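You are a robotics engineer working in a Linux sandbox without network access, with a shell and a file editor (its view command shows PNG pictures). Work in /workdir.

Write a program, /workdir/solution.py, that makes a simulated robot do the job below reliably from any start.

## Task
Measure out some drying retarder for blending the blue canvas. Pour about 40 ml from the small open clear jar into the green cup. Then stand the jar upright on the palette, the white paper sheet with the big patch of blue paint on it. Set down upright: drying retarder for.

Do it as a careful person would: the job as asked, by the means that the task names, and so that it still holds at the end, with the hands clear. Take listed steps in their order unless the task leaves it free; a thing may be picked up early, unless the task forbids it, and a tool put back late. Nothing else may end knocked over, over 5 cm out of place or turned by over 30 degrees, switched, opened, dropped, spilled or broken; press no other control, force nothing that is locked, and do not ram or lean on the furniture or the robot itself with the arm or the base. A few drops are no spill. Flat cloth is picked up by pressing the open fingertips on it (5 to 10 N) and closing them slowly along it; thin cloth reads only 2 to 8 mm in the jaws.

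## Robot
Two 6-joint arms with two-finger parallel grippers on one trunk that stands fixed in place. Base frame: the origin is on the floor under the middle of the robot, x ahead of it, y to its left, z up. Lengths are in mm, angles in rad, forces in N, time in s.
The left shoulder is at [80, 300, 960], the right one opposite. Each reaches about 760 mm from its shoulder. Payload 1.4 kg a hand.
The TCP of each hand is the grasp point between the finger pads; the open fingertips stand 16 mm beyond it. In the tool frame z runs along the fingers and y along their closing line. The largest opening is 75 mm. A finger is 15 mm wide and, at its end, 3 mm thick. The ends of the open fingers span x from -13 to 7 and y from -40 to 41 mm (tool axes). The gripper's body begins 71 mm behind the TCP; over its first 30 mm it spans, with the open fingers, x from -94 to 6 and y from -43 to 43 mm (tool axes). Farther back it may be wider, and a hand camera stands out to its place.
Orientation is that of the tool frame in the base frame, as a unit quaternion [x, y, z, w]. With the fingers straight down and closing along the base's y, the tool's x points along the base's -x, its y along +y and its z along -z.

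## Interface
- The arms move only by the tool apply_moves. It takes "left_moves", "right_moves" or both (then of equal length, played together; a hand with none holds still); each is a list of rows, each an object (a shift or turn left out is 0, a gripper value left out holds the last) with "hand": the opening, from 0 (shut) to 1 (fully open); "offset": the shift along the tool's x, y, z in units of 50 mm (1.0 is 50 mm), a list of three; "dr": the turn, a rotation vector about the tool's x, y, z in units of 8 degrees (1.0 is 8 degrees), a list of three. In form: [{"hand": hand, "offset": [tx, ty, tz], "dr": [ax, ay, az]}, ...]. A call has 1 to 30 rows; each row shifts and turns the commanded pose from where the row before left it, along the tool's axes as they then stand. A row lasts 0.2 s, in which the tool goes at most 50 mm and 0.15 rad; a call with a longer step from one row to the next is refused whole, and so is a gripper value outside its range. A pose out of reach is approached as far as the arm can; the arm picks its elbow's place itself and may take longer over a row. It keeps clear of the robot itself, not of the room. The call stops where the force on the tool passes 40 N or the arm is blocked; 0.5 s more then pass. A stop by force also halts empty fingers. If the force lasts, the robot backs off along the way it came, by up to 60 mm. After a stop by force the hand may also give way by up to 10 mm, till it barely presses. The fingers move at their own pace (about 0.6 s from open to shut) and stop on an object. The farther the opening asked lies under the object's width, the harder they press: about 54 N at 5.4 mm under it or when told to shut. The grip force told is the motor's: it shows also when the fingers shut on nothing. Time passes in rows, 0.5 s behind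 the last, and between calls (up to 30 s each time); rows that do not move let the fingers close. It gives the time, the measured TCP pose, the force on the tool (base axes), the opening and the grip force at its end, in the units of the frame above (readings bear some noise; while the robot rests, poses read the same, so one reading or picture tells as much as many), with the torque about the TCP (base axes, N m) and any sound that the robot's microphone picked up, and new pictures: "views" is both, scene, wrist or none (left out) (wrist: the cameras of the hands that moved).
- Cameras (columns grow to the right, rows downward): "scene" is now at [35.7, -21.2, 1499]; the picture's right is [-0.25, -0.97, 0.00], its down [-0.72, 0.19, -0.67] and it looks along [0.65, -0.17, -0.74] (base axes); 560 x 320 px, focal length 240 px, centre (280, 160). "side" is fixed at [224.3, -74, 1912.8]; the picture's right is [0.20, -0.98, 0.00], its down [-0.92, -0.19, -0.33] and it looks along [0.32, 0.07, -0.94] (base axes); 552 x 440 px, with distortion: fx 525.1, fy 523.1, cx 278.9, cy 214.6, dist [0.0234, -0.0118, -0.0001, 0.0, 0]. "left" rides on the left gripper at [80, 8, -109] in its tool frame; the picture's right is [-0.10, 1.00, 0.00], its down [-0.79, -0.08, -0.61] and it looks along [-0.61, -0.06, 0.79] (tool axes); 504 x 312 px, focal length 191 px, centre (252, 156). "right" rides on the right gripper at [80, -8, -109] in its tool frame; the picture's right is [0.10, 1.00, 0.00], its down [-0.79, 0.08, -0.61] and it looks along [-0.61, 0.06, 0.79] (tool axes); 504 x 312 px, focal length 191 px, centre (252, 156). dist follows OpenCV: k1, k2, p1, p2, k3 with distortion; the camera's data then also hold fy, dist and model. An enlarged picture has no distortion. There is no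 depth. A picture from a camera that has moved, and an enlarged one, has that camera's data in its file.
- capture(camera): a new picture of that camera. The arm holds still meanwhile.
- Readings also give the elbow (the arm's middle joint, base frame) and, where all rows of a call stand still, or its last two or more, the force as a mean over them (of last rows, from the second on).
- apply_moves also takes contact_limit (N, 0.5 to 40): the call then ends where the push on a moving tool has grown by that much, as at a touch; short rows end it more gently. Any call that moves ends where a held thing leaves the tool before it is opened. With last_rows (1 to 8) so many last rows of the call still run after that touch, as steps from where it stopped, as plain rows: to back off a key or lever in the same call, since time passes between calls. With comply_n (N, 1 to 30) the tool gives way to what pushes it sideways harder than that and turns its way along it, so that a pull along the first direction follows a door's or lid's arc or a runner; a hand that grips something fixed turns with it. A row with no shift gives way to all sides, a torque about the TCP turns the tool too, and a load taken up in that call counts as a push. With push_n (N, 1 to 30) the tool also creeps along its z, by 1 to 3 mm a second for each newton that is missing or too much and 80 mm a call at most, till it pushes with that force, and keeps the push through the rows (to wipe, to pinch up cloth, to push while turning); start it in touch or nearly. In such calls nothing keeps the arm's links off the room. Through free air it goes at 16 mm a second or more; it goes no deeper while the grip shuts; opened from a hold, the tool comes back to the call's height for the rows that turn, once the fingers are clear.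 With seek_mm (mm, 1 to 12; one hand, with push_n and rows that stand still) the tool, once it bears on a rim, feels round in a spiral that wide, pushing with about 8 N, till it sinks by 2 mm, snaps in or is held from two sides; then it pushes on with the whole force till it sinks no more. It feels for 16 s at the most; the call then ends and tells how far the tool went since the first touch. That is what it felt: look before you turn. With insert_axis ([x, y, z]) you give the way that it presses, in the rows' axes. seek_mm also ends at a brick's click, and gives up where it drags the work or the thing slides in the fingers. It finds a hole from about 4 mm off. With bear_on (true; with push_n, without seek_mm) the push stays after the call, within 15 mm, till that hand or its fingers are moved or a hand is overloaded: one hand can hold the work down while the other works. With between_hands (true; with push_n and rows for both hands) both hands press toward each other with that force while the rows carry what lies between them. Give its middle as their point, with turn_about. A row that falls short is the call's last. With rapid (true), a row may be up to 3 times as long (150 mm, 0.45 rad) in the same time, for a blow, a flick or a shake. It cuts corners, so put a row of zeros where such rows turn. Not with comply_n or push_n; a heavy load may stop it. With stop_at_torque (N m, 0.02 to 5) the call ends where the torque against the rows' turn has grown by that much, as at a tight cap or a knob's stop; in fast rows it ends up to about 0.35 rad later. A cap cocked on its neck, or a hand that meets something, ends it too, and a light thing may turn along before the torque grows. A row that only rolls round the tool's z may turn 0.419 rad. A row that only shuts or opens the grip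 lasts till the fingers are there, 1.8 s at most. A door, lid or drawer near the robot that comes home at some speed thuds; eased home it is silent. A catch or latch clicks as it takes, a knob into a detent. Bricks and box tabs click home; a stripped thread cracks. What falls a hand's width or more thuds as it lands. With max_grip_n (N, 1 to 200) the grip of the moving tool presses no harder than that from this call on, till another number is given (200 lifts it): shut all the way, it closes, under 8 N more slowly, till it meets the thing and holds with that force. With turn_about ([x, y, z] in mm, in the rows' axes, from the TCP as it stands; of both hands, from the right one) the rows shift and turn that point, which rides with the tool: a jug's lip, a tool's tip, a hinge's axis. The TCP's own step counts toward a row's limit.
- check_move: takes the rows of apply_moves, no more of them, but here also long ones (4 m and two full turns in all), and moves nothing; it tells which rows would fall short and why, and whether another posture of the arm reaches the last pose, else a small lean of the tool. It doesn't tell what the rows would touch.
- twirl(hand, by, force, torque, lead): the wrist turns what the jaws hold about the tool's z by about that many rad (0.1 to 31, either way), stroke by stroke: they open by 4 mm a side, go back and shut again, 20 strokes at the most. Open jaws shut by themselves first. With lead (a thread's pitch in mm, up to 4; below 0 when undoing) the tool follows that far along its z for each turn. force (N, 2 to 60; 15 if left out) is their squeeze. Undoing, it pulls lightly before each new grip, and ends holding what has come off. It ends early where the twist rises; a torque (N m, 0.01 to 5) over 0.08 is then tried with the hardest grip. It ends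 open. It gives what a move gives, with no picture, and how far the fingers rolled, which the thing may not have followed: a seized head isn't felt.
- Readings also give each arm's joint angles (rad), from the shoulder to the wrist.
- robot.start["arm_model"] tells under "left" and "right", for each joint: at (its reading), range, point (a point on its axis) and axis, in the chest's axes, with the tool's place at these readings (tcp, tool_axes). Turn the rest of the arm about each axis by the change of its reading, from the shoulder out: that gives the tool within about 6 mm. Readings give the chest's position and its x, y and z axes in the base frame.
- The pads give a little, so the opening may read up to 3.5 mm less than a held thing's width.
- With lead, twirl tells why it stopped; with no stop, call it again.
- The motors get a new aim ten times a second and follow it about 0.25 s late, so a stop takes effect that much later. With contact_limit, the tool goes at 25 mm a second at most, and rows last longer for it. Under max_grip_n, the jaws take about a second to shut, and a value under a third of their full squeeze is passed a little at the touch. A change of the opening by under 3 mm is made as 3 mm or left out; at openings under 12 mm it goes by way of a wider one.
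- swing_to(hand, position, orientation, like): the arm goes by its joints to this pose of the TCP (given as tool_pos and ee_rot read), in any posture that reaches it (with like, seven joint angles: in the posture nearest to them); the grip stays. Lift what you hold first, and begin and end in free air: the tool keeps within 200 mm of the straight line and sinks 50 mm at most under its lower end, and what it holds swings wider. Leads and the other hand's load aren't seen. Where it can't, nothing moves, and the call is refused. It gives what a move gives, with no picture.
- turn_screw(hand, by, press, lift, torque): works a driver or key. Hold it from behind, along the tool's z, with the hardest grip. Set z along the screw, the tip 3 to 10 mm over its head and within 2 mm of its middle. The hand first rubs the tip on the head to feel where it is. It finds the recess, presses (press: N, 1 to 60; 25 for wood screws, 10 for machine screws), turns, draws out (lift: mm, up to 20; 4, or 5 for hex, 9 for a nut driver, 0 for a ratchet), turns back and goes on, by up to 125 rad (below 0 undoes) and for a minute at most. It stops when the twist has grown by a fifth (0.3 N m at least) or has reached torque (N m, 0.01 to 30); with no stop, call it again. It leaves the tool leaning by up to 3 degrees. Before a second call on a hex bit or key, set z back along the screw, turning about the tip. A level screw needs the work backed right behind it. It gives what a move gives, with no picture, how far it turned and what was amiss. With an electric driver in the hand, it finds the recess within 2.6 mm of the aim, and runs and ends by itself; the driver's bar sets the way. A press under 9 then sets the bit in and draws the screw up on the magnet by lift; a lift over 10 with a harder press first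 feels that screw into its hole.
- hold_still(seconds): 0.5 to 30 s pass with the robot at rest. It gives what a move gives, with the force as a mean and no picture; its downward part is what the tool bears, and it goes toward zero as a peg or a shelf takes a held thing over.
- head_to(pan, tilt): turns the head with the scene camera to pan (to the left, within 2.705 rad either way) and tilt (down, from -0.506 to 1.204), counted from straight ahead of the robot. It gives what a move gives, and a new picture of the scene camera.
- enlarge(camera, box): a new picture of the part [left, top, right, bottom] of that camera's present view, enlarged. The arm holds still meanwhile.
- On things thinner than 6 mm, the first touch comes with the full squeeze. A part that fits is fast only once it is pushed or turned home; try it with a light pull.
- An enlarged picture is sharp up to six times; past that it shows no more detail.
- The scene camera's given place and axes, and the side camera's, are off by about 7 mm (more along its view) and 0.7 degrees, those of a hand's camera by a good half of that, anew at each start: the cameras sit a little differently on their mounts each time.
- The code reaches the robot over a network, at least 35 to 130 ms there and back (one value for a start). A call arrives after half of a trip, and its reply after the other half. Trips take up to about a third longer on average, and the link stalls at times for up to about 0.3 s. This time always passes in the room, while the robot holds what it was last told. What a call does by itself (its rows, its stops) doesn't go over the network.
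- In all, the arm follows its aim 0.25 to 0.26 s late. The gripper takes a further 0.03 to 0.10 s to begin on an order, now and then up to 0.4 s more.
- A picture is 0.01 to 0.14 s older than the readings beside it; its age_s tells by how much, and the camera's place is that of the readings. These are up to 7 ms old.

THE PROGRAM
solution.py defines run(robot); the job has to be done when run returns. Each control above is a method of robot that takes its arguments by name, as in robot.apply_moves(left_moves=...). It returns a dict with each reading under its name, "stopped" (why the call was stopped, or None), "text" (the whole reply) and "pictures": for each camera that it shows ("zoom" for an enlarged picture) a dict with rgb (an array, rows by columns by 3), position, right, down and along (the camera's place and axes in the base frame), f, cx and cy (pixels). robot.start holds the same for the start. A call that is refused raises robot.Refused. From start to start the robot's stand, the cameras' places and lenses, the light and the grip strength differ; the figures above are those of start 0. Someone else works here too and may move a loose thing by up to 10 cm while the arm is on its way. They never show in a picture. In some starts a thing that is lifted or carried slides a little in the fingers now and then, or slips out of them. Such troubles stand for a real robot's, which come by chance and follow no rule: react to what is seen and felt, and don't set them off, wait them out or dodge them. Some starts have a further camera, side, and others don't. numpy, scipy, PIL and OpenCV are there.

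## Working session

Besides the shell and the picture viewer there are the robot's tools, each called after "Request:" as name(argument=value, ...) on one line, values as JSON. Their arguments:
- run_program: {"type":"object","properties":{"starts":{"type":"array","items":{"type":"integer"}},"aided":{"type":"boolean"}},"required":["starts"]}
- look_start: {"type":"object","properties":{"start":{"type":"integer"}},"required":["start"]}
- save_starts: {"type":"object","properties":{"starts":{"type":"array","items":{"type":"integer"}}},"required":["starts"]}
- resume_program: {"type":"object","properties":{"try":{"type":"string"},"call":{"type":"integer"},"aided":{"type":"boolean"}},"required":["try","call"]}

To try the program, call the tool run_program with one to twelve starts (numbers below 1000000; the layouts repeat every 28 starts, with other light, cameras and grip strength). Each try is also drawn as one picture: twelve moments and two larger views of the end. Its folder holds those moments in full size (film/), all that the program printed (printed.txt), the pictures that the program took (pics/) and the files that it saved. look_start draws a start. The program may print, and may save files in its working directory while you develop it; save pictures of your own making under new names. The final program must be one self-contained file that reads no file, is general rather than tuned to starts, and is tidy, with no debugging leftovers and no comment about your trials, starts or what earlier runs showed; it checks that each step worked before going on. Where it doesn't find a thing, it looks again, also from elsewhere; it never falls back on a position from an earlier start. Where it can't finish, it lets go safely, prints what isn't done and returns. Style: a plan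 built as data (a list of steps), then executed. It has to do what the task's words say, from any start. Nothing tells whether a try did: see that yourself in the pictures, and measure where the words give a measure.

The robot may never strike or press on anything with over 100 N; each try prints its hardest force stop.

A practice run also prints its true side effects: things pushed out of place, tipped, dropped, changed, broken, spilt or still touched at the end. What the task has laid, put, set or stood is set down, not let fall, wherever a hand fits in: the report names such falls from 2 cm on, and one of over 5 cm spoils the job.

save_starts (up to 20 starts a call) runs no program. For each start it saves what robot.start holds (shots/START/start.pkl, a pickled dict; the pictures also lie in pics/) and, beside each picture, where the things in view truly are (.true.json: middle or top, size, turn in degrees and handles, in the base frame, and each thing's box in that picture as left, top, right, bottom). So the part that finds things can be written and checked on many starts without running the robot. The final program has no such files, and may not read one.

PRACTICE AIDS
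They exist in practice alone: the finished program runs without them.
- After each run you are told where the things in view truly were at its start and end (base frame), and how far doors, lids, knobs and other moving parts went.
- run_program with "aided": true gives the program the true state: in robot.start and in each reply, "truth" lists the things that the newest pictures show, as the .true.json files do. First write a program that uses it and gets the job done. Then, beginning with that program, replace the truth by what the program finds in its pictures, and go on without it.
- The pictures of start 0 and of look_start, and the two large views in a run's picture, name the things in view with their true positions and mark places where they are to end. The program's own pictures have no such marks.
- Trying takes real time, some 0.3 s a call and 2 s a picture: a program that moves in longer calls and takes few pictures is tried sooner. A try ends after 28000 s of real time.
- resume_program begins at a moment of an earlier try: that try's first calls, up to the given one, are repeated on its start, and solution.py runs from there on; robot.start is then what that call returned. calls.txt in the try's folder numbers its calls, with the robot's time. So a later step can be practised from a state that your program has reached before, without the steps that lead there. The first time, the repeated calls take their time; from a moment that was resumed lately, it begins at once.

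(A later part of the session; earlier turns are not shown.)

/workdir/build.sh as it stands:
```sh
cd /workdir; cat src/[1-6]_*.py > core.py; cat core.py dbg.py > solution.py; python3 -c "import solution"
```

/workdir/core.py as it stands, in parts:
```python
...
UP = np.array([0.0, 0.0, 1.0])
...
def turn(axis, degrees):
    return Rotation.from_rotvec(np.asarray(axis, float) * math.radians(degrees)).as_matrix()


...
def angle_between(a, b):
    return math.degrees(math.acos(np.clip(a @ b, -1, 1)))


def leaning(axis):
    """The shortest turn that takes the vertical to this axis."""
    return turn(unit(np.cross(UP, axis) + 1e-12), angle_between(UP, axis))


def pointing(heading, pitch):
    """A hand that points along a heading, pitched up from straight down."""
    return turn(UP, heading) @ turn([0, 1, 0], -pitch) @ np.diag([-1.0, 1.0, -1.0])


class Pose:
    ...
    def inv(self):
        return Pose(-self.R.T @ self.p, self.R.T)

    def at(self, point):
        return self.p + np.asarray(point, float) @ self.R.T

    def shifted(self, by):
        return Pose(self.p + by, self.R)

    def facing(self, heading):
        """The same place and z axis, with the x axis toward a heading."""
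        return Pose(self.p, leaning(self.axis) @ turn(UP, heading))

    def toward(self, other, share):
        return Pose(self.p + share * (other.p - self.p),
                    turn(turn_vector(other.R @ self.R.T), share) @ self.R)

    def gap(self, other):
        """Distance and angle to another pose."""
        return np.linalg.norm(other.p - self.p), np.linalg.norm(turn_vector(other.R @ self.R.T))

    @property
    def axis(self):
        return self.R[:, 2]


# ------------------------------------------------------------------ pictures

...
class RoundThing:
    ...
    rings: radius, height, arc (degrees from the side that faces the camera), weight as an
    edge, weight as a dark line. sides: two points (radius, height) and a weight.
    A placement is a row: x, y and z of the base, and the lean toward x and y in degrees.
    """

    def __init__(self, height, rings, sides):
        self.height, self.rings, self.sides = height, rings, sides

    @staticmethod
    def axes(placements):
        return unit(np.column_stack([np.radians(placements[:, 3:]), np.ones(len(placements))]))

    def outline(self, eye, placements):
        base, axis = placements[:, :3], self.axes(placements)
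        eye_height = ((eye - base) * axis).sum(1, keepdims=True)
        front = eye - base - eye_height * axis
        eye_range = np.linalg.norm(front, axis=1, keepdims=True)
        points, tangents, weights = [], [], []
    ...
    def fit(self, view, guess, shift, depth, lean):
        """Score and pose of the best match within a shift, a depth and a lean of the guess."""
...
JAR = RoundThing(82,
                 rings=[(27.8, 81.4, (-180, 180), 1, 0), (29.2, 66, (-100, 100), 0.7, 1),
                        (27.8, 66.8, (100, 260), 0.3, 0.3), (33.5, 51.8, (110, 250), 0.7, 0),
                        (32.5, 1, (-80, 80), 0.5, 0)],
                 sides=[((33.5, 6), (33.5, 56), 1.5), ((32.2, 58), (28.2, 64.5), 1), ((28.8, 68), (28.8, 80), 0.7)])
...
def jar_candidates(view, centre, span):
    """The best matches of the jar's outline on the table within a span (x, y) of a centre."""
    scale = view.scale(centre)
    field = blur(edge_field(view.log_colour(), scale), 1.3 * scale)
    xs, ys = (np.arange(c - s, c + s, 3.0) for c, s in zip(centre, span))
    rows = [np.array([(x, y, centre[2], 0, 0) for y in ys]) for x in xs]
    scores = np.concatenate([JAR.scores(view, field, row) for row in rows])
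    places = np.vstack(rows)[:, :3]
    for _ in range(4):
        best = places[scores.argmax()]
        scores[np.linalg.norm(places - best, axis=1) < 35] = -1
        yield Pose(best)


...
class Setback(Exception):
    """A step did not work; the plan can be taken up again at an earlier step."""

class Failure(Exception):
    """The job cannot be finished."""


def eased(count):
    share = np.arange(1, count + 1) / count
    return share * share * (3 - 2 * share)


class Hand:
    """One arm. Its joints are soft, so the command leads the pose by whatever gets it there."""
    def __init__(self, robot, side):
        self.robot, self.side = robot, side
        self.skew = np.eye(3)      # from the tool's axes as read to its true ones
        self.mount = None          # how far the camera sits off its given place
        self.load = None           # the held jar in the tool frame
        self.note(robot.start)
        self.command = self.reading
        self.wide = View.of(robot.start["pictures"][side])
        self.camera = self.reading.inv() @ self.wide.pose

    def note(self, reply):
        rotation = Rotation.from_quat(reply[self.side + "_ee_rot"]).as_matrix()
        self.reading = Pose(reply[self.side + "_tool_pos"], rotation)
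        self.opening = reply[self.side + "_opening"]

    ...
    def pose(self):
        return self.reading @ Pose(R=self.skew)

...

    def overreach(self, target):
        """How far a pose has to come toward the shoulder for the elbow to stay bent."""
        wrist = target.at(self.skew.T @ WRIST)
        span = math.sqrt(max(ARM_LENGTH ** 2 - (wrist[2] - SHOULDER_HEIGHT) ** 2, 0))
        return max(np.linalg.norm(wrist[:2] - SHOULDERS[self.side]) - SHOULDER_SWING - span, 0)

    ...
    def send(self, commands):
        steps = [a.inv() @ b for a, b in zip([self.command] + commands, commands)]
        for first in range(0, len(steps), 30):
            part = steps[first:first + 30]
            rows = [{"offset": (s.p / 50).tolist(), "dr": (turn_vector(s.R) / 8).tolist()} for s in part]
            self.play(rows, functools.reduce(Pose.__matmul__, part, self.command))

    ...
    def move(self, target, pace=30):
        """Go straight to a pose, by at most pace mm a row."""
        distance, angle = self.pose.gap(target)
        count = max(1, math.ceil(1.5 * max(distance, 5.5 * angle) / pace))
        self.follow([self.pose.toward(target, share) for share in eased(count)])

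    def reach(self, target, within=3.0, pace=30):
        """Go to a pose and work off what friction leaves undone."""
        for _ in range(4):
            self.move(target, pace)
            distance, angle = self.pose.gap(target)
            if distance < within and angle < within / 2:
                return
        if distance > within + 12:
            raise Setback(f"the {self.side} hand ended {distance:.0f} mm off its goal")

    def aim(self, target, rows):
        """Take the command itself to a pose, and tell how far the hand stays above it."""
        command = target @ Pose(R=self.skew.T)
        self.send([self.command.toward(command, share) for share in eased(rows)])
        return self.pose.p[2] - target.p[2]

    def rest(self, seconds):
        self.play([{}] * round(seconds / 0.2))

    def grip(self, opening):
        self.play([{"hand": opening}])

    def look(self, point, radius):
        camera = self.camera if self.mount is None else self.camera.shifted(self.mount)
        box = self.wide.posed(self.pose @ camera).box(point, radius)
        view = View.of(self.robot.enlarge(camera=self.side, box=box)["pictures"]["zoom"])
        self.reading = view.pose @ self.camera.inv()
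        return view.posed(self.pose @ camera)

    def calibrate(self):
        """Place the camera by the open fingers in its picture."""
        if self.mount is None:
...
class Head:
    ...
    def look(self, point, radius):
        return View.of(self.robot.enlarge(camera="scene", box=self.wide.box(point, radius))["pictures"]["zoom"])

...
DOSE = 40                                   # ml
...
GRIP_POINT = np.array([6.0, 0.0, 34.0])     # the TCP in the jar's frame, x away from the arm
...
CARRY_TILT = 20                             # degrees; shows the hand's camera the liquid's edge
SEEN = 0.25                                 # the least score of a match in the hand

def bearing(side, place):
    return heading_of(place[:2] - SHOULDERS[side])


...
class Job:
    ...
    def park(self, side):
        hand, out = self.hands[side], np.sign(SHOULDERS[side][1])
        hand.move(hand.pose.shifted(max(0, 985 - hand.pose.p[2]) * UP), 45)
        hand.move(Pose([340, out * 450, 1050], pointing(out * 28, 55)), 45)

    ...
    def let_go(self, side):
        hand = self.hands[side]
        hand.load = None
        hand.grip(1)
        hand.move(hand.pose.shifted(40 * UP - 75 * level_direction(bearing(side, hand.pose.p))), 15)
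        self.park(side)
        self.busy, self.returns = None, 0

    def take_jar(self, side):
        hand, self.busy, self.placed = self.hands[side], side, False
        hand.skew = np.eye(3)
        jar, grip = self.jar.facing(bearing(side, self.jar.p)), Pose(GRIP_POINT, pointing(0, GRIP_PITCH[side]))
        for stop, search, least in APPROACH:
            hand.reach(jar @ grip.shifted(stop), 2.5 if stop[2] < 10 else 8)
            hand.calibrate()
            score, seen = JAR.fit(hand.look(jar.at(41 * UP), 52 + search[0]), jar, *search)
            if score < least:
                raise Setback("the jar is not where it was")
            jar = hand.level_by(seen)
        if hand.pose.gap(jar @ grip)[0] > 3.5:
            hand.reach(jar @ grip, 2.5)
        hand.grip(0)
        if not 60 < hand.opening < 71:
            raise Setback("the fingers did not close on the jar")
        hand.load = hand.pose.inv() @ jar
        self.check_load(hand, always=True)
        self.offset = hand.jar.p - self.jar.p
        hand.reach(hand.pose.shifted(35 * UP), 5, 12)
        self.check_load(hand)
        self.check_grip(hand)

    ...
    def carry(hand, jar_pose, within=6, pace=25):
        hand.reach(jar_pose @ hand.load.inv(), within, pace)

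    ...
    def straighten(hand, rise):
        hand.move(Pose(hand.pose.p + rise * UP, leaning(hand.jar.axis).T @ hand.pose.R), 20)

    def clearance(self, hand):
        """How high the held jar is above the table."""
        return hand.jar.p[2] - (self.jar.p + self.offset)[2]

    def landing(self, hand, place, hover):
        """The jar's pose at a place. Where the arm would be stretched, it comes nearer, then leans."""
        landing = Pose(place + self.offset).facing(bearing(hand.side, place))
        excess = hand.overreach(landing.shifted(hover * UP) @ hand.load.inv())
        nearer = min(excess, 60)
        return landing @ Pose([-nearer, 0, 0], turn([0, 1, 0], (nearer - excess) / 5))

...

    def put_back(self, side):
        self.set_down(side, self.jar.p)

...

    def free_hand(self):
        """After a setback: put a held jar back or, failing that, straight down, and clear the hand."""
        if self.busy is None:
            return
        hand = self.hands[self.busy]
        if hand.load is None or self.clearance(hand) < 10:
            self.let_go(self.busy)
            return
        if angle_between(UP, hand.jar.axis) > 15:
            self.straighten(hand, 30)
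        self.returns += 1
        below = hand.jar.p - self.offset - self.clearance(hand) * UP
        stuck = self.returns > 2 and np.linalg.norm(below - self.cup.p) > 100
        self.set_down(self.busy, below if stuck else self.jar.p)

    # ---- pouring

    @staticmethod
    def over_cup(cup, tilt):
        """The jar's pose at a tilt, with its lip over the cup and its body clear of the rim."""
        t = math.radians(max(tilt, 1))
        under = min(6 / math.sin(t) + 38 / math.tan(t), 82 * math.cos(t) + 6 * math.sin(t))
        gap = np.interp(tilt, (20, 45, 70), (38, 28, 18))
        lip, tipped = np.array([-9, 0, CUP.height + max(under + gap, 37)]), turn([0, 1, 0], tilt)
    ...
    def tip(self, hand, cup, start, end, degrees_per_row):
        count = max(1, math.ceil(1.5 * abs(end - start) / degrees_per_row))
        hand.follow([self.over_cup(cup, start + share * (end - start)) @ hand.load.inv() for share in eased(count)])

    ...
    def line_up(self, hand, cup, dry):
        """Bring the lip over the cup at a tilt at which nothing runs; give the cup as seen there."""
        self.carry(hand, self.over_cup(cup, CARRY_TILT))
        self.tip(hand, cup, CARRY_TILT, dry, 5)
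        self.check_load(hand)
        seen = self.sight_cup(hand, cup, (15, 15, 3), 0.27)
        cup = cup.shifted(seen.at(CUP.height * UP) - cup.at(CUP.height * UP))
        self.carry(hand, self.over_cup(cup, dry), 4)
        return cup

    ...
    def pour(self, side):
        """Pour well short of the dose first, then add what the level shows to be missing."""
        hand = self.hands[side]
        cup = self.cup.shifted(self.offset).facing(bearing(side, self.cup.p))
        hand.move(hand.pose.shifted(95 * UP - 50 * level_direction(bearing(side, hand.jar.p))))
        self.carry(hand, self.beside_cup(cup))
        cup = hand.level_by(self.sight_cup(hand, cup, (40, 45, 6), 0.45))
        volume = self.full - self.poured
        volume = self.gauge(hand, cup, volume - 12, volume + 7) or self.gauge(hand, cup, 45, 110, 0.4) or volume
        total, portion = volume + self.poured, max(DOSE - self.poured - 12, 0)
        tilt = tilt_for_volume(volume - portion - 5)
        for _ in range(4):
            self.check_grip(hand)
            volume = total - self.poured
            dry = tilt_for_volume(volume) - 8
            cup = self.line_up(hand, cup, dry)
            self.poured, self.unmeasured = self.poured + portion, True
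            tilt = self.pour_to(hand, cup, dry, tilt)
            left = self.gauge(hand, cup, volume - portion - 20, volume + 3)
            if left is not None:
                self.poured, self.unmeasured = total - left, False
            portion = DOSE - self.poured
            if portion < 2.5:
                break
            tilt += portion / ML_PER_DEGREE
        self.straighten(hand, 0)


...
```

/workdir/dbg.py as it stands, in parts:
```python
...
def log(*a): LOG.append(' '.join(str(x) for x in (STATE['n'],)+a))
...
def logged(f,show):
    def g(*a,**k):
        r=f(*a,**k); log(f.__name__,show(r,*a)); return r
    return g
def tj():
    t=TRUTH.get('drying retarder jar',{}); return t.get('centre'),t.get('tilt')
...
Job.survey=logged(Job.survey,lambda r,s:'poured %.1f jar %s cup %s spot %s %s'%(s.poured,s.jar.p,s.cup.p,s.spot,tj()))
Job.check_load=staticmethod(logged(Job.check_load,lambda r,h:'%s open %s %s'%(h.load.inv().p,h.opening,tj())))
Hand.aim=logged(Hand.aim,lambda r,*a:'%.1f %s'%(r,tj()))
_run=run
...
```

```bash
cd /workdir && python3 - <<'E'
def edit(f,pairs):
    s=open(f).read()
    for a,b in pairs:
        assert s.count(a)==1,(f,a,s.count(a))
        s=s.replace(a,b)
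    open(f,'w').write(s)
def between(f,a,b,new):
    s=open(f).read(); i=s.index(a); j=s.index(b,i)
    open(f,'w').write(s[:i]+new+s[j:])
edit('src/4_robot.py',[
('''class Failure(Exception):
''','''class Touchdown(Setback):
    """The held jar has come down on something."""


class Failure(Exception):
'''),
('''        self.note(robot.start)
''','''        self.width = None          # the opening when the jar was last seen there
        self.note(robot.start)
'''),
('''    def overreach(self, target):
''','''    @property
    def feels_slide(self):
        return abs(self.opening - self.width) > 0.35

    def overreach(self, target):
'''),
('''            self.move(target, pace)
            distance, angle = self.pose.gap(target)
''','''            self.move(target, pace)
            if self.load is not None and self.ease_off(15):
                raise Touchdown("the jar has come down on something")
            distance, angle = self.pose.gap(target)
'''),
])
between('src/4_robot.py','    def aim(self, target, rows):','    def rest(self','''    def aim(self, target, rows):
        """Take the command itself to a pose."""
        command = target @ Pose(R=self.skew.T)
        self.send([self.command.toward(command, share) for share in eased(rows)])

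    def ease_off(self, limit):
        """Whether something holds the hand more than a limit above its command; if so, stop pressing."""
        held_up = self.reading.p[2] - self.command.p[2] > limit
        if held_up:
            self.aim(self.pose.shifted(-4 * UP), 3)
        return held_up

    def sink(self, target):
        """Take the command on below a pose until the table holds the hand up."""
        for depth, rows in ((12, 12), (18, 3), (24, 3), (30, 3), (36, 3), (42, 3)):
            self.aim(target.shifted(-depth * UP), rows)
            if self.ease_off(10):
                return
        raise Setback("the jar did not meet the table")

''')
f='src/5_job.py'
edit(f,[('''SEEN = 0.25 ''','''HOVER, LOW = 48, 70                         # the jar's height on short ways, and what counts as low
SEEN = 0.25 ''')])
between(f,'        hand.load = hand.pose.inv() @ jar\n        self.check_load(hand, always=True)','    @staticmethod\n    def carry(','''        hand.load, hand.width, self.offset = hand.pose.inv() @ jar, hand.opening, jar.p - self.jar.p
        self.check_load(hand, always=True)
        hand.reach(hand.pose.shifted(35 * UP), 5, 12)
        self.check_grip(hand)

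    @staticmethod
    def match_load(hand, view, drop, search):
        """Score and pose of the held jar, sought some way lower. It cannot have risen."""
        score, jar = JAR.fit(view, hand.jar.shifted(-drop * UP), *search)
        risen = jar.at(41 * UP)[2] - hand.jar.at(41 * UP)[2]
        return (score if risen < 6 else 0), jar

    def check_load(self, hand, always=False):
        """See how the jar sits in the fingers, and note it if it has slid."""
        felt = hand.feels_slide
        for _ in range(3):
            if hand.feels_slide:
                hand.width = hand.opening
                hand.grip(0)
        view = hand.look(hand.jar.at(41 * UP), 70)
        score, jar = self.match_load(hand, view, 0, (10, 7, 3))
        if score < SEEN + 0.07:
            hand.grip(0)
            wider = hand.look(hand.jar.at(30 * UP), 100)
            matches = [self.match_load(hand, wider, drop, (10, 8, 5)) for drop in (0, 16, 32, 48)]
            score, jar = max([(score, jar)] + matches, key=lambda match: match[0])
        if score < SEEN and felt:
            raise Setback("the jar has moved in the fingers and can't be made out")
        if score < SEEN:
            return view, hand.jar
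        distance, angle = hand.jar.gap(jar)
        if always or felt or distance > 3 or angle > 2:
            hand.load = hand.pose.inv() @ jar
        return view, jar

    def check_grip(self, hand):
        self.check_load(hand)
        if np.linalg.norm(hand.load.inv().p - GRIP_POINT) > 15:
            raise Setback("the jar has slid too far in the fingers")

''')
between(f,'    def landing(self, hand, place, hover):','    def put_back(self','''    def landing(self, hand, place):
        """The jar's pose at a place. Where the arm would be stretched, it comes nearer, then leans."""
        landing = Pose(place + self.offset).facing(bearing(hand.side, place))
        excess = hand.overreach(landing.shifted(HOVER * UP) @ hand.load.inv())
        nearer = min(excess, 60)
        return landing @ Pose([-nearer, 0, 0], turn([0, 1, 0], (nearer - excess) / 5))

    def ferry(self, hand, goal):
        """Carry the jar to a pose; low over the table in short stages, lest it drop and be dragged."""
        if self.clearance(hand) < LOW:
            start = Pose(np.append(hand.jar.p[:2], goal.p[2]), hand.jar.R)
            for share in np.linspace(0, 1, math.ceil(start.gap(goal)[0] / 20), endpoint=False):
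                hand.move(start.toward(goal, share) @ hand.load.inv(), 15)
                if hand.feels_slide:
                    self.check_grip(hand)
        self.carry(hand, goal, 6, 18)

    def lower(self, hand, landing):
        """Lower the jar until the table bears it, then let go."""
        standing = landing @ hand.load.inv()
        with contextlib.suppress(Touchdown):
            if self.clearance(hand) > 16:
                hand.reach(standing.shifted(16 * UP), 3, 12)
            hand.sink(standing)
        self.let_go(hand.side)

    def set_down(self, side, place):
        hand = self.hands[side]
        self.ferry(hand, self.landing(hand, place).shifted(HOVER * UP))
        self.check_load(hand)
        self.lower(hand, self.landing(hand, place))

''')
between(f,'    def free_hand(self):','    # ---- pouring','''    def free_hand(self):
        """After a setback: set a held jar down, straight if it is low or stuck, and clear the hand."""
        if self.busy is None:
            return
        hand = self.hands[self.busy]
        if hand.load is None or self.clearance(hand) < 3:
            self.let_go(self.busy)
            return
        if angle_between(UP, hand.jar.axis) > 15:
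            self.straighten(hand, 30)
        self.returns += 1
        below = Pose(hand.jar.p - self.clearance(hand) * UP, leaning(hand.jar.axis).T @ hand.jar.R)
        clear_of_cup = np.linalg.norm(below.p - self.offset - self.cup.p) > 100
        if clear_of_cup and (self.clearance(hand) < LOW or self.returns > 2):
            self.lower(hand, below)
        else:
            self.put_back(self.busy)

''')
edit(f,[
('''        self.tip(hand, cup, CARRY_TILT, dry, 5)
        self.check_load(hand)
''','''        self.tip(hand, cup, CARRY_TILT, dry, 5)
        self.check_grip(hand)
'''),
('''        for _ in range(4):
            self.check_grip(hand)
            volume = total - self.poured
''','''        for _ in range(5):
            self.check_grip(hand)
            volume, load = total - self.poured, hand.load
'''),
('''            portion = DOSE - self.poured
            if portion < 2.5:
                break
''','''            if self.poured > DOSE - 2.5:
                break
            reserve = 1 if hand.load is load else 4     # after a slide the tilt is less sure
            portion = max(DOSE - self.poured - reserve, 2)
'''),
])
edit('dbg.py',[
("Job.check_load=staticmethod(logged(Job.check_load,lambda r,h:'%s open %s %s'%(h.load.inv().p,h.opening,tj())))","Job.check_load=logged(Job.check_load,lambda r,s,h:'%s open %s %s'%(h.load.inv().p,h.opening,tj()))"),
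("Hand.aim=logged(Hand.aim,lambda r,*a:'%.1f %s'%(r,tj()))","Hand.aim=logged(Hand.aim,lambda r,h,*a:'%.1f %s'%(h.reading.p[2]-h.command.p[2],tj()))\n_si=Setback.__init__\ndef si(s,m): log('SETBACK',m,tj()); _si(s,m)\nSetback.__init__=si\nJob.let_go=(lambda f:lambda s,side:(log('let_go',tj()),f(s,side))[1])(Job.let_go)"),
])
E
sh build.sh; cat core.py > solution.py; cat >> solution.py <<'E'


def run(robot):
    np.set_printoptions(precision=1, suppress=True)
    job = Job(robot)
    h = job.hands["left"]
    def band(tag):
        zs = []
        for d in (25, -50, 25):
            h.send([h.command.shifted(d * k / 4 * UP) for k in (1, 2, 3, 4)])
            zs.append(h.command.p[2] - h.reading.p[2])
        print(tag, np.array(zs), h.command.p - h.reading.p)
    job.park("left"); band("fresh")
    print(robot.check_move(left_moves=[{}])["text"][:300])
    h.move(Pose([500, 720, 1200], pointing(45, 30)), 45)
    for _ in range(3): h.move(Pose([520, 760, 1200], pointing(45, 30)), 45)
    job.park("left"); band("after out of reach")
    r = robot.hold_still(seconds=0.5)
    goal = h.command
    r = robot.swing_to(hand="left", position=goal.p.tolist(), orientation=Rotation.from_matrix(goal.R).as_quat().tolist(), like=list(r["left_joint angles"]))
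    print(r["text"][:200].replace("\n", " | "))
    h.note(r); print("lead", h.command.p - h.reading.p); band("after swing")
E
```

```text
(no output)
```

Request:
run_program(starts=[59], aided=true)

```text
start 59: the program ran to its end; ended at 26 s after 20 calls; force stops 0; side effects: none; picture: runs/024_start59/film.png
truly, at the start (base frame, mm): drying retarder jar middle [543.0, -119.0, 901.0], turned 82.0 degrees; mixing cup middle [580.0, 200.0, 910.0], turned 90.0 degrees; palette sheet middle [645.0, -324.0, 862.0], its own corners [[823.0, -362.0, 860.0], [622.0, -143.0, 860.0], [476.0, -287.0, 896.0], [668.0, -504.0, 860.0]], 100% lying open; reading glasses middle [523.0, 309.0, 876.0], turned 139.0 degrees; glasses right arm middle [527.0, 321.0, 865.0], turned to 0.0 degrees (shut 0.0, open 87.0); glasses left arm middle [541.0, 321.0, 865.0], turned to -0.0 degrees (shut 0.0, open 77.0); blue flat brush middle [490.0, 189.0, 866.0], turned -94.0 degrees; blue flat brush bristles middle [483.0, 84.0, 864.0], turned to 0.3 degrees (shut 0.0, open 55.0); rinse water tub middle [695.0, 331.0, 919.0], turned 147.0 degrees; drying retarder jar lid middle [615.0, -519.0, 867.0], turned 90.0 degrees; clear dust cap middle [712.0, -470.0, 876.0], turned 90.0 degrees; titanium white tube cap middle [775.0, -486.0, 880.0], turned 78.0 degrees; titanium white paint tube middle [757.0, -548.0, 871.0], turned 78.0 degrees; mist bottle middle [836.0, 242.0, 897.0], turned -20.0 degrees; mist bottle pump head middle [836.0, 242.0, 907.0], turned -20.0 degrees; mist bottle button middle [836.0, 242.0, 957.0], slid to -0.0 (shut 0.0, open 6.0)
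truly, at the end (base frame, mm): drying retarder jar middle [543.0, -119.0, 901.0], turned 82.0 degrees; mixing cup middle [580.0, 200.0, 910.0], turned 90.0 degrees; palette sheet middle [645.0, -324.0, 862.0], its own corners [[823.0, -362.0, 860.0], [622.0, -143.0, 860.0], [476.0, -287.0, 896.0], [668.0, -504.0, 860.0]], 100% lying open; reading glasses middle [523.0, 309.0, 876.0], turned 139.0 degrees; glasses right arm middle [527.0, 321.0, 865.0], turned to 0.0 degrees (shut 0.0, open 87.0); glasses left arm middle [541.0, 321.0, 865.0], turned to -0.0 degrees (shut 0.0, open 77.0); drying retarder jar lid middle [615.0, -519.0, 867.0], turned 90.0 degrees; blue flat brush middle [490.0, 189.0, 866.0], turned -94.0 degrees; clear dust cap middle [712.0, -470.0, 876.0], turned 90.0 degrees; rinse water tub middle [695.0, 331.0, 919.0], turned 147.0 degrees; blue flat brush bristles middle [483.0, 84.0, 864.0], turned to 0.3 degrees (shut 0.0, open 55.0); titanium white tube cap middle [775.0, -486.0, 880.0], turned 78.0 degrees; titanium white paint tube middle [757.0, -548.0, 871.0], turned 78.0 degrees
truly, parts that move: glasses right arm turns from 0 (shut) to 87 (open) degrees: 0 at the start, 0 to 0 on the way, 0 at the end; glasses left arm turns from 0 (shut) to 77 (open) degrees: -0 at the start, -0 to -0 on the way, -0 at the end; blue flat brush bristles turns from 0 (shut) to 55 (open) degrees: 0.3 at the start, 0.3 to 0.3 on the way, 0.3 at the end; mist bottle button slides from 0 (shut) to 6 (open) mm: -0 at the start, -0 to -0 on the way, -0 at the end
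fresh [ 2.  -1.   2.9] [0.3 0.2 2.9]
every row is in reach
after out of reach [6.5 4.8 8. ] [2.5 0.2 8. ]
time: 21.6 | left_tool_pos: [339.8, 450.7, 1049.5] | left_ee_rot: [-0.216, 0.861, 0.113, 0.446] | left_contact_force: [-2.3, 0.0, -3.1] | left_ft_torque: [-0.02, -0.04, 0.01] | left_opening: 75.0 | left_gripper_f
lead [1.  0.  3.3]
after swing [ 2.  -1.4  3.5] [-0.8 -1.4  3.5]
```

```bash
cd /workdir && ls && cat build.sh && wc -l src/*.py dbg.py && ls runs | tail -20
```

```text
build.sh
core.py
dbg.py
draw.py
exp.py
fits.pkl
good_v1.py
good_v2.py
inject.py
kin.py
last.sh
leads.py
lib.py
mont.py
pics
plot.py
runs
shots
show.py
solution.py
spill.py
src
start0
summ.py
t1.py
t10.py
t11.py
t12.py
t13.py
t14.py
t15.py
t16.py
t17.py
t18.py
t19.py
t2.py
t20.py
t21.py
t22.py
t23.py
t24.py
t25.py
t26.py
t27.py
t3.py
t4.py
t5.py
t6.py
t7.py
t8.py
t9.py
tools.py
tr.py
verify.py
view
vis.py
cd /workdir; cat src/[1-6]_*.py > core.py; cat core.py dbg.py > solution.py; python3 -c "import solution"
   94 src/1_geometry.py
  314 src/2_vision.py
   29 src/3_liquid.py
  180 src/4_robot.py
  327 src/5_job.py
   54 src/6_plan.py
   59 dbg.py
 1057 total
020_start51
020_start52
020_start53
020_start54
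020_start55
020_start56
020_start59
020_start62
020_start64
021_start59
022_start59
023_start112
023_start48
023_start54
023_start59
023_start62
023_start84
023_start87
023_start90
024_start59
```

```bash
cd /workdir && cat src/1_*.py src/2_*.py
```

```text
"""Pour 40 ml of drying retarder into the green cup, then stand the jar on the palette.

The left hand pours and the right hand, which reaches the palette, sets the jar down.
The amount is measured by the fall of the level in the jar. Lengths are in mm.
"""
import contextlib
import functools
import math
from collections import namedtuple

import cv2
import numpy as np
from scipy.spatial.transform import Rotation

UP = np.array([0.0, 0.0, 1.0])
SHOULDERS = {"left": np.array([60.0, 300.0]), "right": np.array([60.0, -300.0])}


# ------------------------------------------------------------------ geometry

def unit(v):
    return v / np.linalg.norm(v, axis=-1, keepdims=True)


def turn(axis, degrees):
    return Rotation.from_rotvec(np.asarray(axis, float) * math.radians(degrees)).as_matrix()


def turn_vector(matrix):
    """The rotation vector of a matrix, in degrees."""
    return np.degrees(Rotation.from_matrix(matrix).as_rotvec())


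def level_direction(heading):
    return turn(UP, heading)[:, 0]


def heading_of(v):
    return math.degrees(math.atan2(v[1], v[0]))


def circle(radius, first, last, step):
    """Points of a level arc around the origin, between two headings."""
    a = np.radians(np.arange(first, last, step))
    return radius * np.column_stack([np.cos(a), np.sin(a), 0 * a])


def angle_between(a, b):
    return math.degrees(math.acos(np.clip(a @ b, -1, 1)))


def leaning(axis):
    """The shortest turn that takes the vertical to this axis."""
    return turn(unit(np.cross(UP, axis) + 1e-12), angle_between(UP, axis))


def pointing(heading, pitch):
    """A hand that points along a heading, pitched up from straight down."""
    return turn(UP, heading) @ turn([0, 1, 0], -pitch) @ np.diag([-1.0, 1.0, -1.0])


class Pose:
    def __init__(self, p=(0, 0, 0), R=np.eye(3)):
        self.p, self.R = np.array(p, float), Rotation.from_matrix(R).as_matrix()

    def __matmul__(self, other):
        return Pose(self.at(other.p), self.R @ other.R)

    def inv(self):
        return Pose(-self.R.T @ self.p, self.R.T)

    def at(self, point):
        return self.p + np.asarray(point, float) @ self.R.T

    def shifted(self, by):
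        return Pose(self.p + by, self.R)

    def facing(self, heading):
        """The same place and z axis, with the x axis toward a heading."""
        return Pose(self.p, leaning(self.axis) @ turn(UP, heading))

    def toward(self, other, share):
        return Pose(self.p + share * (other.p - self.p),
                    turn(turn_vector(other.R @ self.R.T), share) @ self.R)

    def gap(self, other):
        """Distance and angle to another pose."""
        return np.linalg.norm(other.p - self.p), np.linalg.norm(turn_vector(other.R @ self.R.T))

    @property
    def axis(self):
        return self.R[:, 2]


# ------------------------------------------------------------------ pictures

class View:
    """A picture with the pose of its camera (x right, y down, z along)."""

    def __init__(self, rgb, pose, f, centre):
        self.rgb, self.pose, self.f, self.centre = rgb, pose, f, centre

    @classmethod
    def of(cls, picture):
        axes = np.column_stack([picture["right"], picture["down"], picture["along"]])
        centre = np.array([picture["cx"], picture["cy"]], float)
        return cls(picture["rgb"], Pose(picture["position"], axes), picture["f"], centre)

    def posed(self, pose):
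        return View(self.rgb, pose, self.f, self.centre)

    def within(self, frame):
        return self.posed(frame.inv() @ self.pose)

    def project(self, points):
        local = (np.asarray(points, float) - self.pose.p) @ self.pose.R
        return self.centre + self.f * local[..., :2] / np.maximum(local[..., 2:], 1)

    def ray(self, pixel):
        return self.pose.R @ np.append((pixel - self.centre) / self.f, 1)

    def scale(self, point):
        """Pixels per mm at a point."""
        return self.f / max((point - self.pose.p) @ self.pose.axis, 1)

    def box(self, point, radius):
        """The part of the picture to enlarge for a ball around a point."""
        size = np.array(self.rgb.shape[1::-1], float)
        half = size / 2 * np.clip(2 * radius * self.scale(point) / size[1], 1 / 6, 1)
        middle = np.clip(self.project(point), half, size - half)
        return [int(round(v)) for v in (*(middle - half), *(middle + half))]

    def log_colour(self):
        return np.log(self.rgb.astype(np.float32) + 30)


def blur(image, sigma):
    return cv2.GaussianBlur(image, (0, 0), max(sigma, 0.5))


def sample(image, pixels):
    flat = (pixels - 0.5).reshape(-1, pixels.shape[-2], 2).astype(np.float32)
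    parts = [cv2.remap(image, flat[i:i + 30000], None, cv2.INTER_LINEAR) for i in range(0, len(flat), 30000)]
    return np.concatenate(parts).reshape(pixels.shape[:-1] + image.shape[2:])


def blobs(mask, least):
    """The pixels (column, row) of each connected part of a mask, the largest first."""
    _, labels, stats, _ = cv2.connectedComponentsWithStats(mask.astype(np.uint8))
    order = [k for k in 1 + np.argsort(-stats[1:, 4]) if stats[k, 4] >= least]
    return [np.argwhere(labels == k)[:, ::-1] + 0.5 for k in order[:5]]


def climb(score, start, spread, stages):
    """Random search for the best parameters, in stages of (step size, data)."""
    rng, best = np.random.default_rng(0), start[None]
    for step, data in stages:
        for _ in range(3):
            noise = step * rng.normal(size=(150, len(spread))) @ spread
            tried = np.vstack([best, best[rng.integers(0, len(best), 150)] + noise])
            scores = score(data, tried)
            best = tried[np.argsort(-scores)[:8]]
    return float(scores.max()), best[0]


def edge_field(image, scale):
    """Per pixel: cosine and sine of twice the edge direction, and thin dark lines."""
    smooth = blur(image, 0.7)
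    gx, gy = cv2.Scharr(smooth, -1, 1, 0) / 32, cv2.Scharr(smooth, -1, 0, 1) / 32
    xx, yy, xy = (gx * gx).sum(2), (gy * gy).sum(2), (gx * gy).sum(2)
    energy = xx + yy + max(8 * np.median(xx + yy), 2e-4)
    width = 2 * int(1.3 * scale + 0.5) + 1
    dark = cv2.morphologyEx(smooth.mean(2), cv2.MORPH_BLACKHAT, np.ones((width, width), np.uint8))
    field = np.dstack([(xx - yy) / energy, 2 * xy / energy, 2 * dark / (dark + 0.25)])
    return field - 0.8 * blur(field, 5 * scale)


class RoundThing:
    """The outline of a round vessel, and its fit to a picture.

    rings: radius, height, arc (degrees from the side that faces the camera), weight as an
    edge, weight as a dark line. sides: two points (radius, height) and a weight.
    A placement is a row: x, y and z of the base, and the lean toward x and y in degrees.
    """

    def __init__(self, height, rings, sides):
        self.height, self.rings, self.sides = height, rings, sides

    @staticmethod
    def axes(placements):
        return unit(np.column_stack([np.radians(placements[:, 3:]), np.ones(len(placements))]))

    def outline(self, eye, placements):
        base, axis = placements[:, :3], self.axes(placements)
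        eye_height = ((eye - base) * axis).sum(1, keepdims=True)
        front = eye - base - eye_height * axis
        eye_range = np.linalg.norm(front, axis=1, keepdims=True)
        points, tangents, weights = [], [], []

        def add(point, tangent, weight):
            parts = np.broadcast_arrays(*point, *tangent, eye_range)
            points.append(np.stack(parts[:3], -1))
            tangents.append(np.stack(parts[3:6], -1))
            weights.extend([weight] * parts[0].shape[1])

        for r, z, arc, edge, dark in self.rings:
            a = np.radians(np.arange(arc[0] + 4, arc[1], 8))
            add((r * np.cos(a), r * np.sin(a), z), (-np.sin(a), np.cos(a), 0), (edge, dark))
        for low, high, edge in self.sides:
            r, z = np.linspace(low, high, max(3, int((high[1] - low[1]) / 3))).T
            slope = (high[0] - low[0]) / (high[1] - low[1])
            cos = np.clip((r + slope * (eye_height - z)) / eye_range, -0.95, 0.95)
            for sin in (np.sqrt(1 - cos ** 2), -np.sqrt(1 - cos ** 2)):
                add((r * cos, r * sin, z), (slope * cos, slope * sin, 1), (edge, 0))
        frames = np.stack([unit(front), np.cross(axis, unit(front)), axis], 1)
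        return (base[:, None] + np.hstack(points) @ frames, np.hstack(tangents) @ frames,
                np.array(weights) / np.sum(weights))

    def template(self, view, placements):
        points, tangents, weights = self.outline(view.pose.p, placements)
        pixels = view.project(points)
        tx, ty = np.moveaxis(unit(view.project(points + 0.1 * tangents) - pixels), -1, 0)
        edge, dark = weights.T
        return pixels, np.stack([edge * (ty * ty - tx * tx), -2 * edge * tx * ty, dark + 0 * tx], -1)

    def scores(self, view, field, placements):
        pixels, weights = self.template(view, placements)
        return (sample(field, pixels) * weights).sum((1, 2))

    def fit(self, view, guess, shift, depth, lean):
        """Score and pose of the best match within a shift, a depth and a lean of the guess."""
        view, middle = view.within(guess), 0.55 * self.height
        scale, distance = view.scale(middle * UP), np.linalg.norm(middle * UP - view.pose.p)
        raw = edge_field(view.log_colour(), scale)
        along = unit(middle * UP - view.pose.p)
        across = unit(np.cross(UP, along))
        moves = np.zeros((5, 5))
        moves[:3, :3] = along, across, np.cross(along, across)
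        moves[3:, :2], moves[3:, 3:] = -math.radians(middle) * np.eye(2), np.eye(2)

        depths = np.linspace(-depth, depth, 2 * math.ceil(depth / (0.035 * distance)) + 1)
        leans = np.linspace(-lean, lean, 2 * math.ceil(lean / 3) + 1)
        coarse = np.array([(d, 0, 0, a, b) for d in depths for a in leans for b in leans]) @ moves
        steps = np.arange(-shift, shift + 1, max(1.2, shift / 24))
        slides = np.stack(np.meshgrid(steps, steps), -1).reshape(-1, 1, 2)
        stages = [(step, blur(raw, step * scale)) for step in (1.0, 0.7, 0.45)]
        matches = []
        for placement, pixels, weights in zip(coarse, *self.template(view, coarse)):
            scores = sample(stages[0][1], pixels + slides * scale).reshape(len(slides), -1) @ weights.ravel()
            slide = slides[scores.argmax(), 0] * scale / view.scale(placement[:3] + middle * UP)
            matches.append((scores.max(), placement + np.append(view.pose.R[:, :2] @ slide, [0, 0])))
        seeds = []
        for _, placement in sorted(matches, key=lambda match: -match[0]):
            if all(np.linalg.norm((placement - seed) * [0.5, 0.5, 1, 0.5, 0.5]) > 3 for seed in seeds):
                seeds.append(placement)

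        spread = moves * np.array([distance / 70, 0.7, 0.7, min(lean, 1.2), min(lean, 1.2)])[:, None]
        results = [climb(lambda field, tried: self.scores(view, field, tried), seed, spread, stages)
                   for seed in seeds[:5]]
        score, best = max(results, key=lambda result: result[0])
        return score, guess @ Pose(best[:3], leaning(self.axes(best[None])[0]))


JAR_BORE = 32.3                     # the inner radius of the jar's body
NECK_WIDTH, NECK_HEIGHT = 59, 76
JAR = RoundThing(82,
                 rings=[(27.8, 81.4, (-180, 180), 1, 0), (29.2, 66, (-100, 100), 0.7, 1),
                        (27.8, 66.8, (100, 260), 0.3, 0.3), (33.5, 51.8, (110, 250), 0.7, 0),
                        (32.5, 1, (-80, 80), 0.5, 0)],
                 sides=[((33.5, 6), (33.5, 56), 1.5), ((32.2, 58), (28.2, 64.5), 1), ((28.8, 68), (28.8, 80), 0.7)])
CUP = RoundThing(100,
                 rings=[(36.5, 99.5, (85, 275), 1, 0), (34.5, 100, (-70, 70), 0.6, 0), (27, 0.5, (-80, 80), 1, 0)],
                 sides=[((27.3, 3), (36, 96), 1)])

# The edge of an open finger as its hand's camera sees it, in the tool frame.
FINGER_EDGE = np.array([[6, 58.4, -42.9], [6, 44.6, -11.6], [5.5, 40.4, 15], [5.3, 38.3, 15],
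                        [-4.9, 37.5, 12.9], [-18.3, 37.5, -2], [-34.9, 37.5, -30.2]])


def mount_error(view):
    """Score and shift of a hand camera, given in the tool frame, that puts the fingers in place."""
    pieces = np.diff(FINGER_EDGE, axis=0)
    points = (FINGER_EDGE[:-1] + np.linspace(0.1, 0.9, 9)[:, None, None] * pieces).reshape(-1, 3)
    tangents = np.tile(pieces, (9, 1))
    points, tangents = np.vstack([points, points * [1, -1, 1]]), np.vstack([tangents, tangents * [-1, 1, -1]])
    normals = unit(view.project(points + 0.01 * tangents) - view.project(points)) @ [[0, 1], [-1, 0]]
    grey, scale = view.log_colour().mean(2), view.scale(np.zeros(3))

    def score(stage, shifts):
        (reach, image), pixels = stage, view.project(points - shifts[:, None])
        return np.tanh(4 * (sample(image, pixels + reach * normals) - sample(image, pixels - reach * normals))).mean(1)

    stages = [(step, (step * scale, blur(grey, 0.7 * step * scale))) for step in (1.2, 0.6, 0.3)]
    shifts = np.stack(np.meshgrid(*[np.arange(-12, 12.1, 1.5)] * 3), -1).reshape(-1, 3)
    return climb(score, shifts[score(stages[0][1], shifts).argmax()], 0.8 * np.eye(3), stages)


def green_mask(view):
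    red, green, blue = np.moveaxis(blur(view.log_colour(), 0.7), -1, 0)
    return (green - (red + blue) / 2 > 0.1) & (green - np.maximum(red, blue) > 0.04)


def cup_cover(view, cup):
    """The share of the picture's green that lies within the outline of a cup at this pose."""
    rings = np.vstack([circle(r, 0, 360, 10) + z * UP for r, z in ((29, -2), (38.5, 102))])
    green, outline = green_mask(view), cv2.convexHull(view.project(cup.at(rings)).astype(np.int32))
    inside = cv2.fillConvexPoly(np.zeros(green.shape, np.uint8), outline, 1) > 0
    return (green & inside).sum() / max(green.sum(), 0.3 * inside.sum(), 1)


def cup_candidates(view):
    """Where green blobs would stand if they had the size of the cup."""
    for pixels in blobs(green_mask(view), 60):
        ray = view.ray(pixels.mean(0))
        steep = abs(unit(ray)[2])
        area = 5850 * math.sqrt(1 - steep ** 2) + 3000 * steep
        depth = view.f * math.sqrt(area * np.linalg.norm(ray) / len(pixels))
        yield Pose(view.pose.p + depth * ray - 0.55 * CUP.height * UP)


def jar_candidates(view, centre, span):
    """The best matches of the jar's outline on the table within a span (x, y) of a centre."""
    scale = view.scale(centre)
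    field = blur(edge_field(view.log_colour(), scale), 1.3 * scale)
    xs, ys = (np.arange(c - s, c + s, 3.0) for c, s in zip(centre, span))
    rows = [np.array([(x, y, centre[2], 0, 0) for y in ys]) for x in xs]
    scores = np.concatenate([JAR.scores(view, field, row) for row in rows])
    places = np.vstack(rows)[:, :3]
    for _ in range(4):
        best = places[scores.argmax()]
        scores[np.linalg.norm(places - best, axis=1) < 35] = -1
        yield Pose(best)


def level_from_above(view, jar):
    """Contrast and height of the liquid's surface, which shows as a faintly green disc."""
    view = view.within(jar.facing(heading_of(view.pose.p - jar.p)))
    tint = blur(view.log_colour() @ np.float32([-0.5, 1, -0.5]), 0.8)
    levels = np.arange(6, 58, 0.1)

    def along(radius, arc):
        return sample(tint, view.project(circle(radius, *arc, 1.5) + levels[:, None, None] * UP)).mean(1)

    contrast = sum(along(JAR_BORE - d, arc) - along(JAR_BORE + d, arc)
                   for d in (0.5, 1, 1.5) for arc in ((-50, 50), (140, 220))) / 3
    return contrast.max(), levels[contrast.argmax()]


def level_in_hand(view, jar, lowest, highest):
    """Contrast and height of the liquid's edge on the far wall of the held jar."""
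    view, up = view.within(jar), jar.R.T @ UP
    front = heading_of(view.pose.p)
    ring = circle(JAR_BORE, front + 135, front + 200, 0.5)
    ring[:, 2] = -(ring @ up) / up[2]
    levels, colour = np.arange(lowest, highest, 0.1), blur(view.log_colour(), 0.6)

    def wall(rise, channels):
        pixels = view.project(ring + (levels + rise)[:, None, None] * UP)
        return cv2.blur(sample(colour, pixels) @ np.float32(channels), (15, 5))

    grey, green = [1 / 3] * 3, [-0.5, 1, -0.5]
    dark_line = np.tanh(((wall(-0.7, grey) + wall(0.7, grey)) / 2 - wall(0, grey)) / 0.03)
    tint_step = np.tanh((wall(-0.3, green) - wall(1.7, green)) / 0.015)
    contrast = (dark_line + tint_step).mean(1) / 2
    return contrast.max(), levels[contrast.argmax()]


def table_map(view, centre, span):
    """Points of the table, 2 mm apart, within a span (x, y) of a centre, and their colours."""
    xs, ys = (np.arange(c - s, c + s, 2.0) for c, s in zip(centre, span))
    grid = np.stack(np.meshgrid(xs, ys, [centre[2]]), -1)[:, :, 0]
    return grid, sample(view.log_colour(), view.project(grid))


def free_place(view, near, allowed):
    """The allowed place, not far from a given one, that has the barest table around it."""
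    grid, colours = table_map(view, near, (220, 220))
    distance = np.linalg.norm(grid - near, axis=-1)
    table = np.percentile(colours[distance < 90], 70, axis=0)
    disc = cv2.getStructuringElement(cv2.MORPH_ELLIPSE, (55, 55)).astype(np.float32)
    clutter = cv2.filter2D(np.float32(np.abs(colours - table).max(2) > 0.2), -1, disc / disc.sum())
    cost = np.where(allowed(grid) & (distance < 160), clutter + distance / 3000, 1)
    return grid.reshape(-1, 3)[cost.argmin()] if cost.min() < 0.2 else None


def bare_spot(view, centre, span):
    """The bare paper between the palette's two patches of paint, or None if they don't show."""
    grid, colours = table_map(view, centre, span)
    red, green, blue = np.moveaxis(colours, -1, 0)
    blueness = blue - (red + green) / 2
    blueness -= np.median(blueness)
    disc = cv2.getStructuringElement(cv2.MORPH_ELLIPSE, (7, 7))
    paint = cv2.morphologyEx((blueness > 0.7).astype(np.uint8), cv2.MORPH_OPEN, disc[::2, ::2])
    for pixels in blobs(cv2.morphologyEx(paint, cv2.MORPH_CLOSE, disc), 900):
        hull = cv2.fillConvexPoly(np.zeros_like(paint), cv2.convexHull(pixels.astype(np.int32)), 1)
        points = grid[hull > 0, :2]
        variances, axes = np.linalg.eigh(np.cov(points.T))
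        width, length = 4 * np.sqrt(variances)
        if not (65 < width < 115 and 125 < length < 190):
            continue
        middle, across = points.mean(0), axes[:, 0]
        across = max((across, -across),
                     key=lambda side: blueness[np.linalg.norm(grid[..., :2] - middle - 72 * side, axis=-1) < 25].sum())
        along = np.array([-across[1], across[0]])
        return np.append(middle - 65 * along + 57 * across, centre[2])
    return None
```

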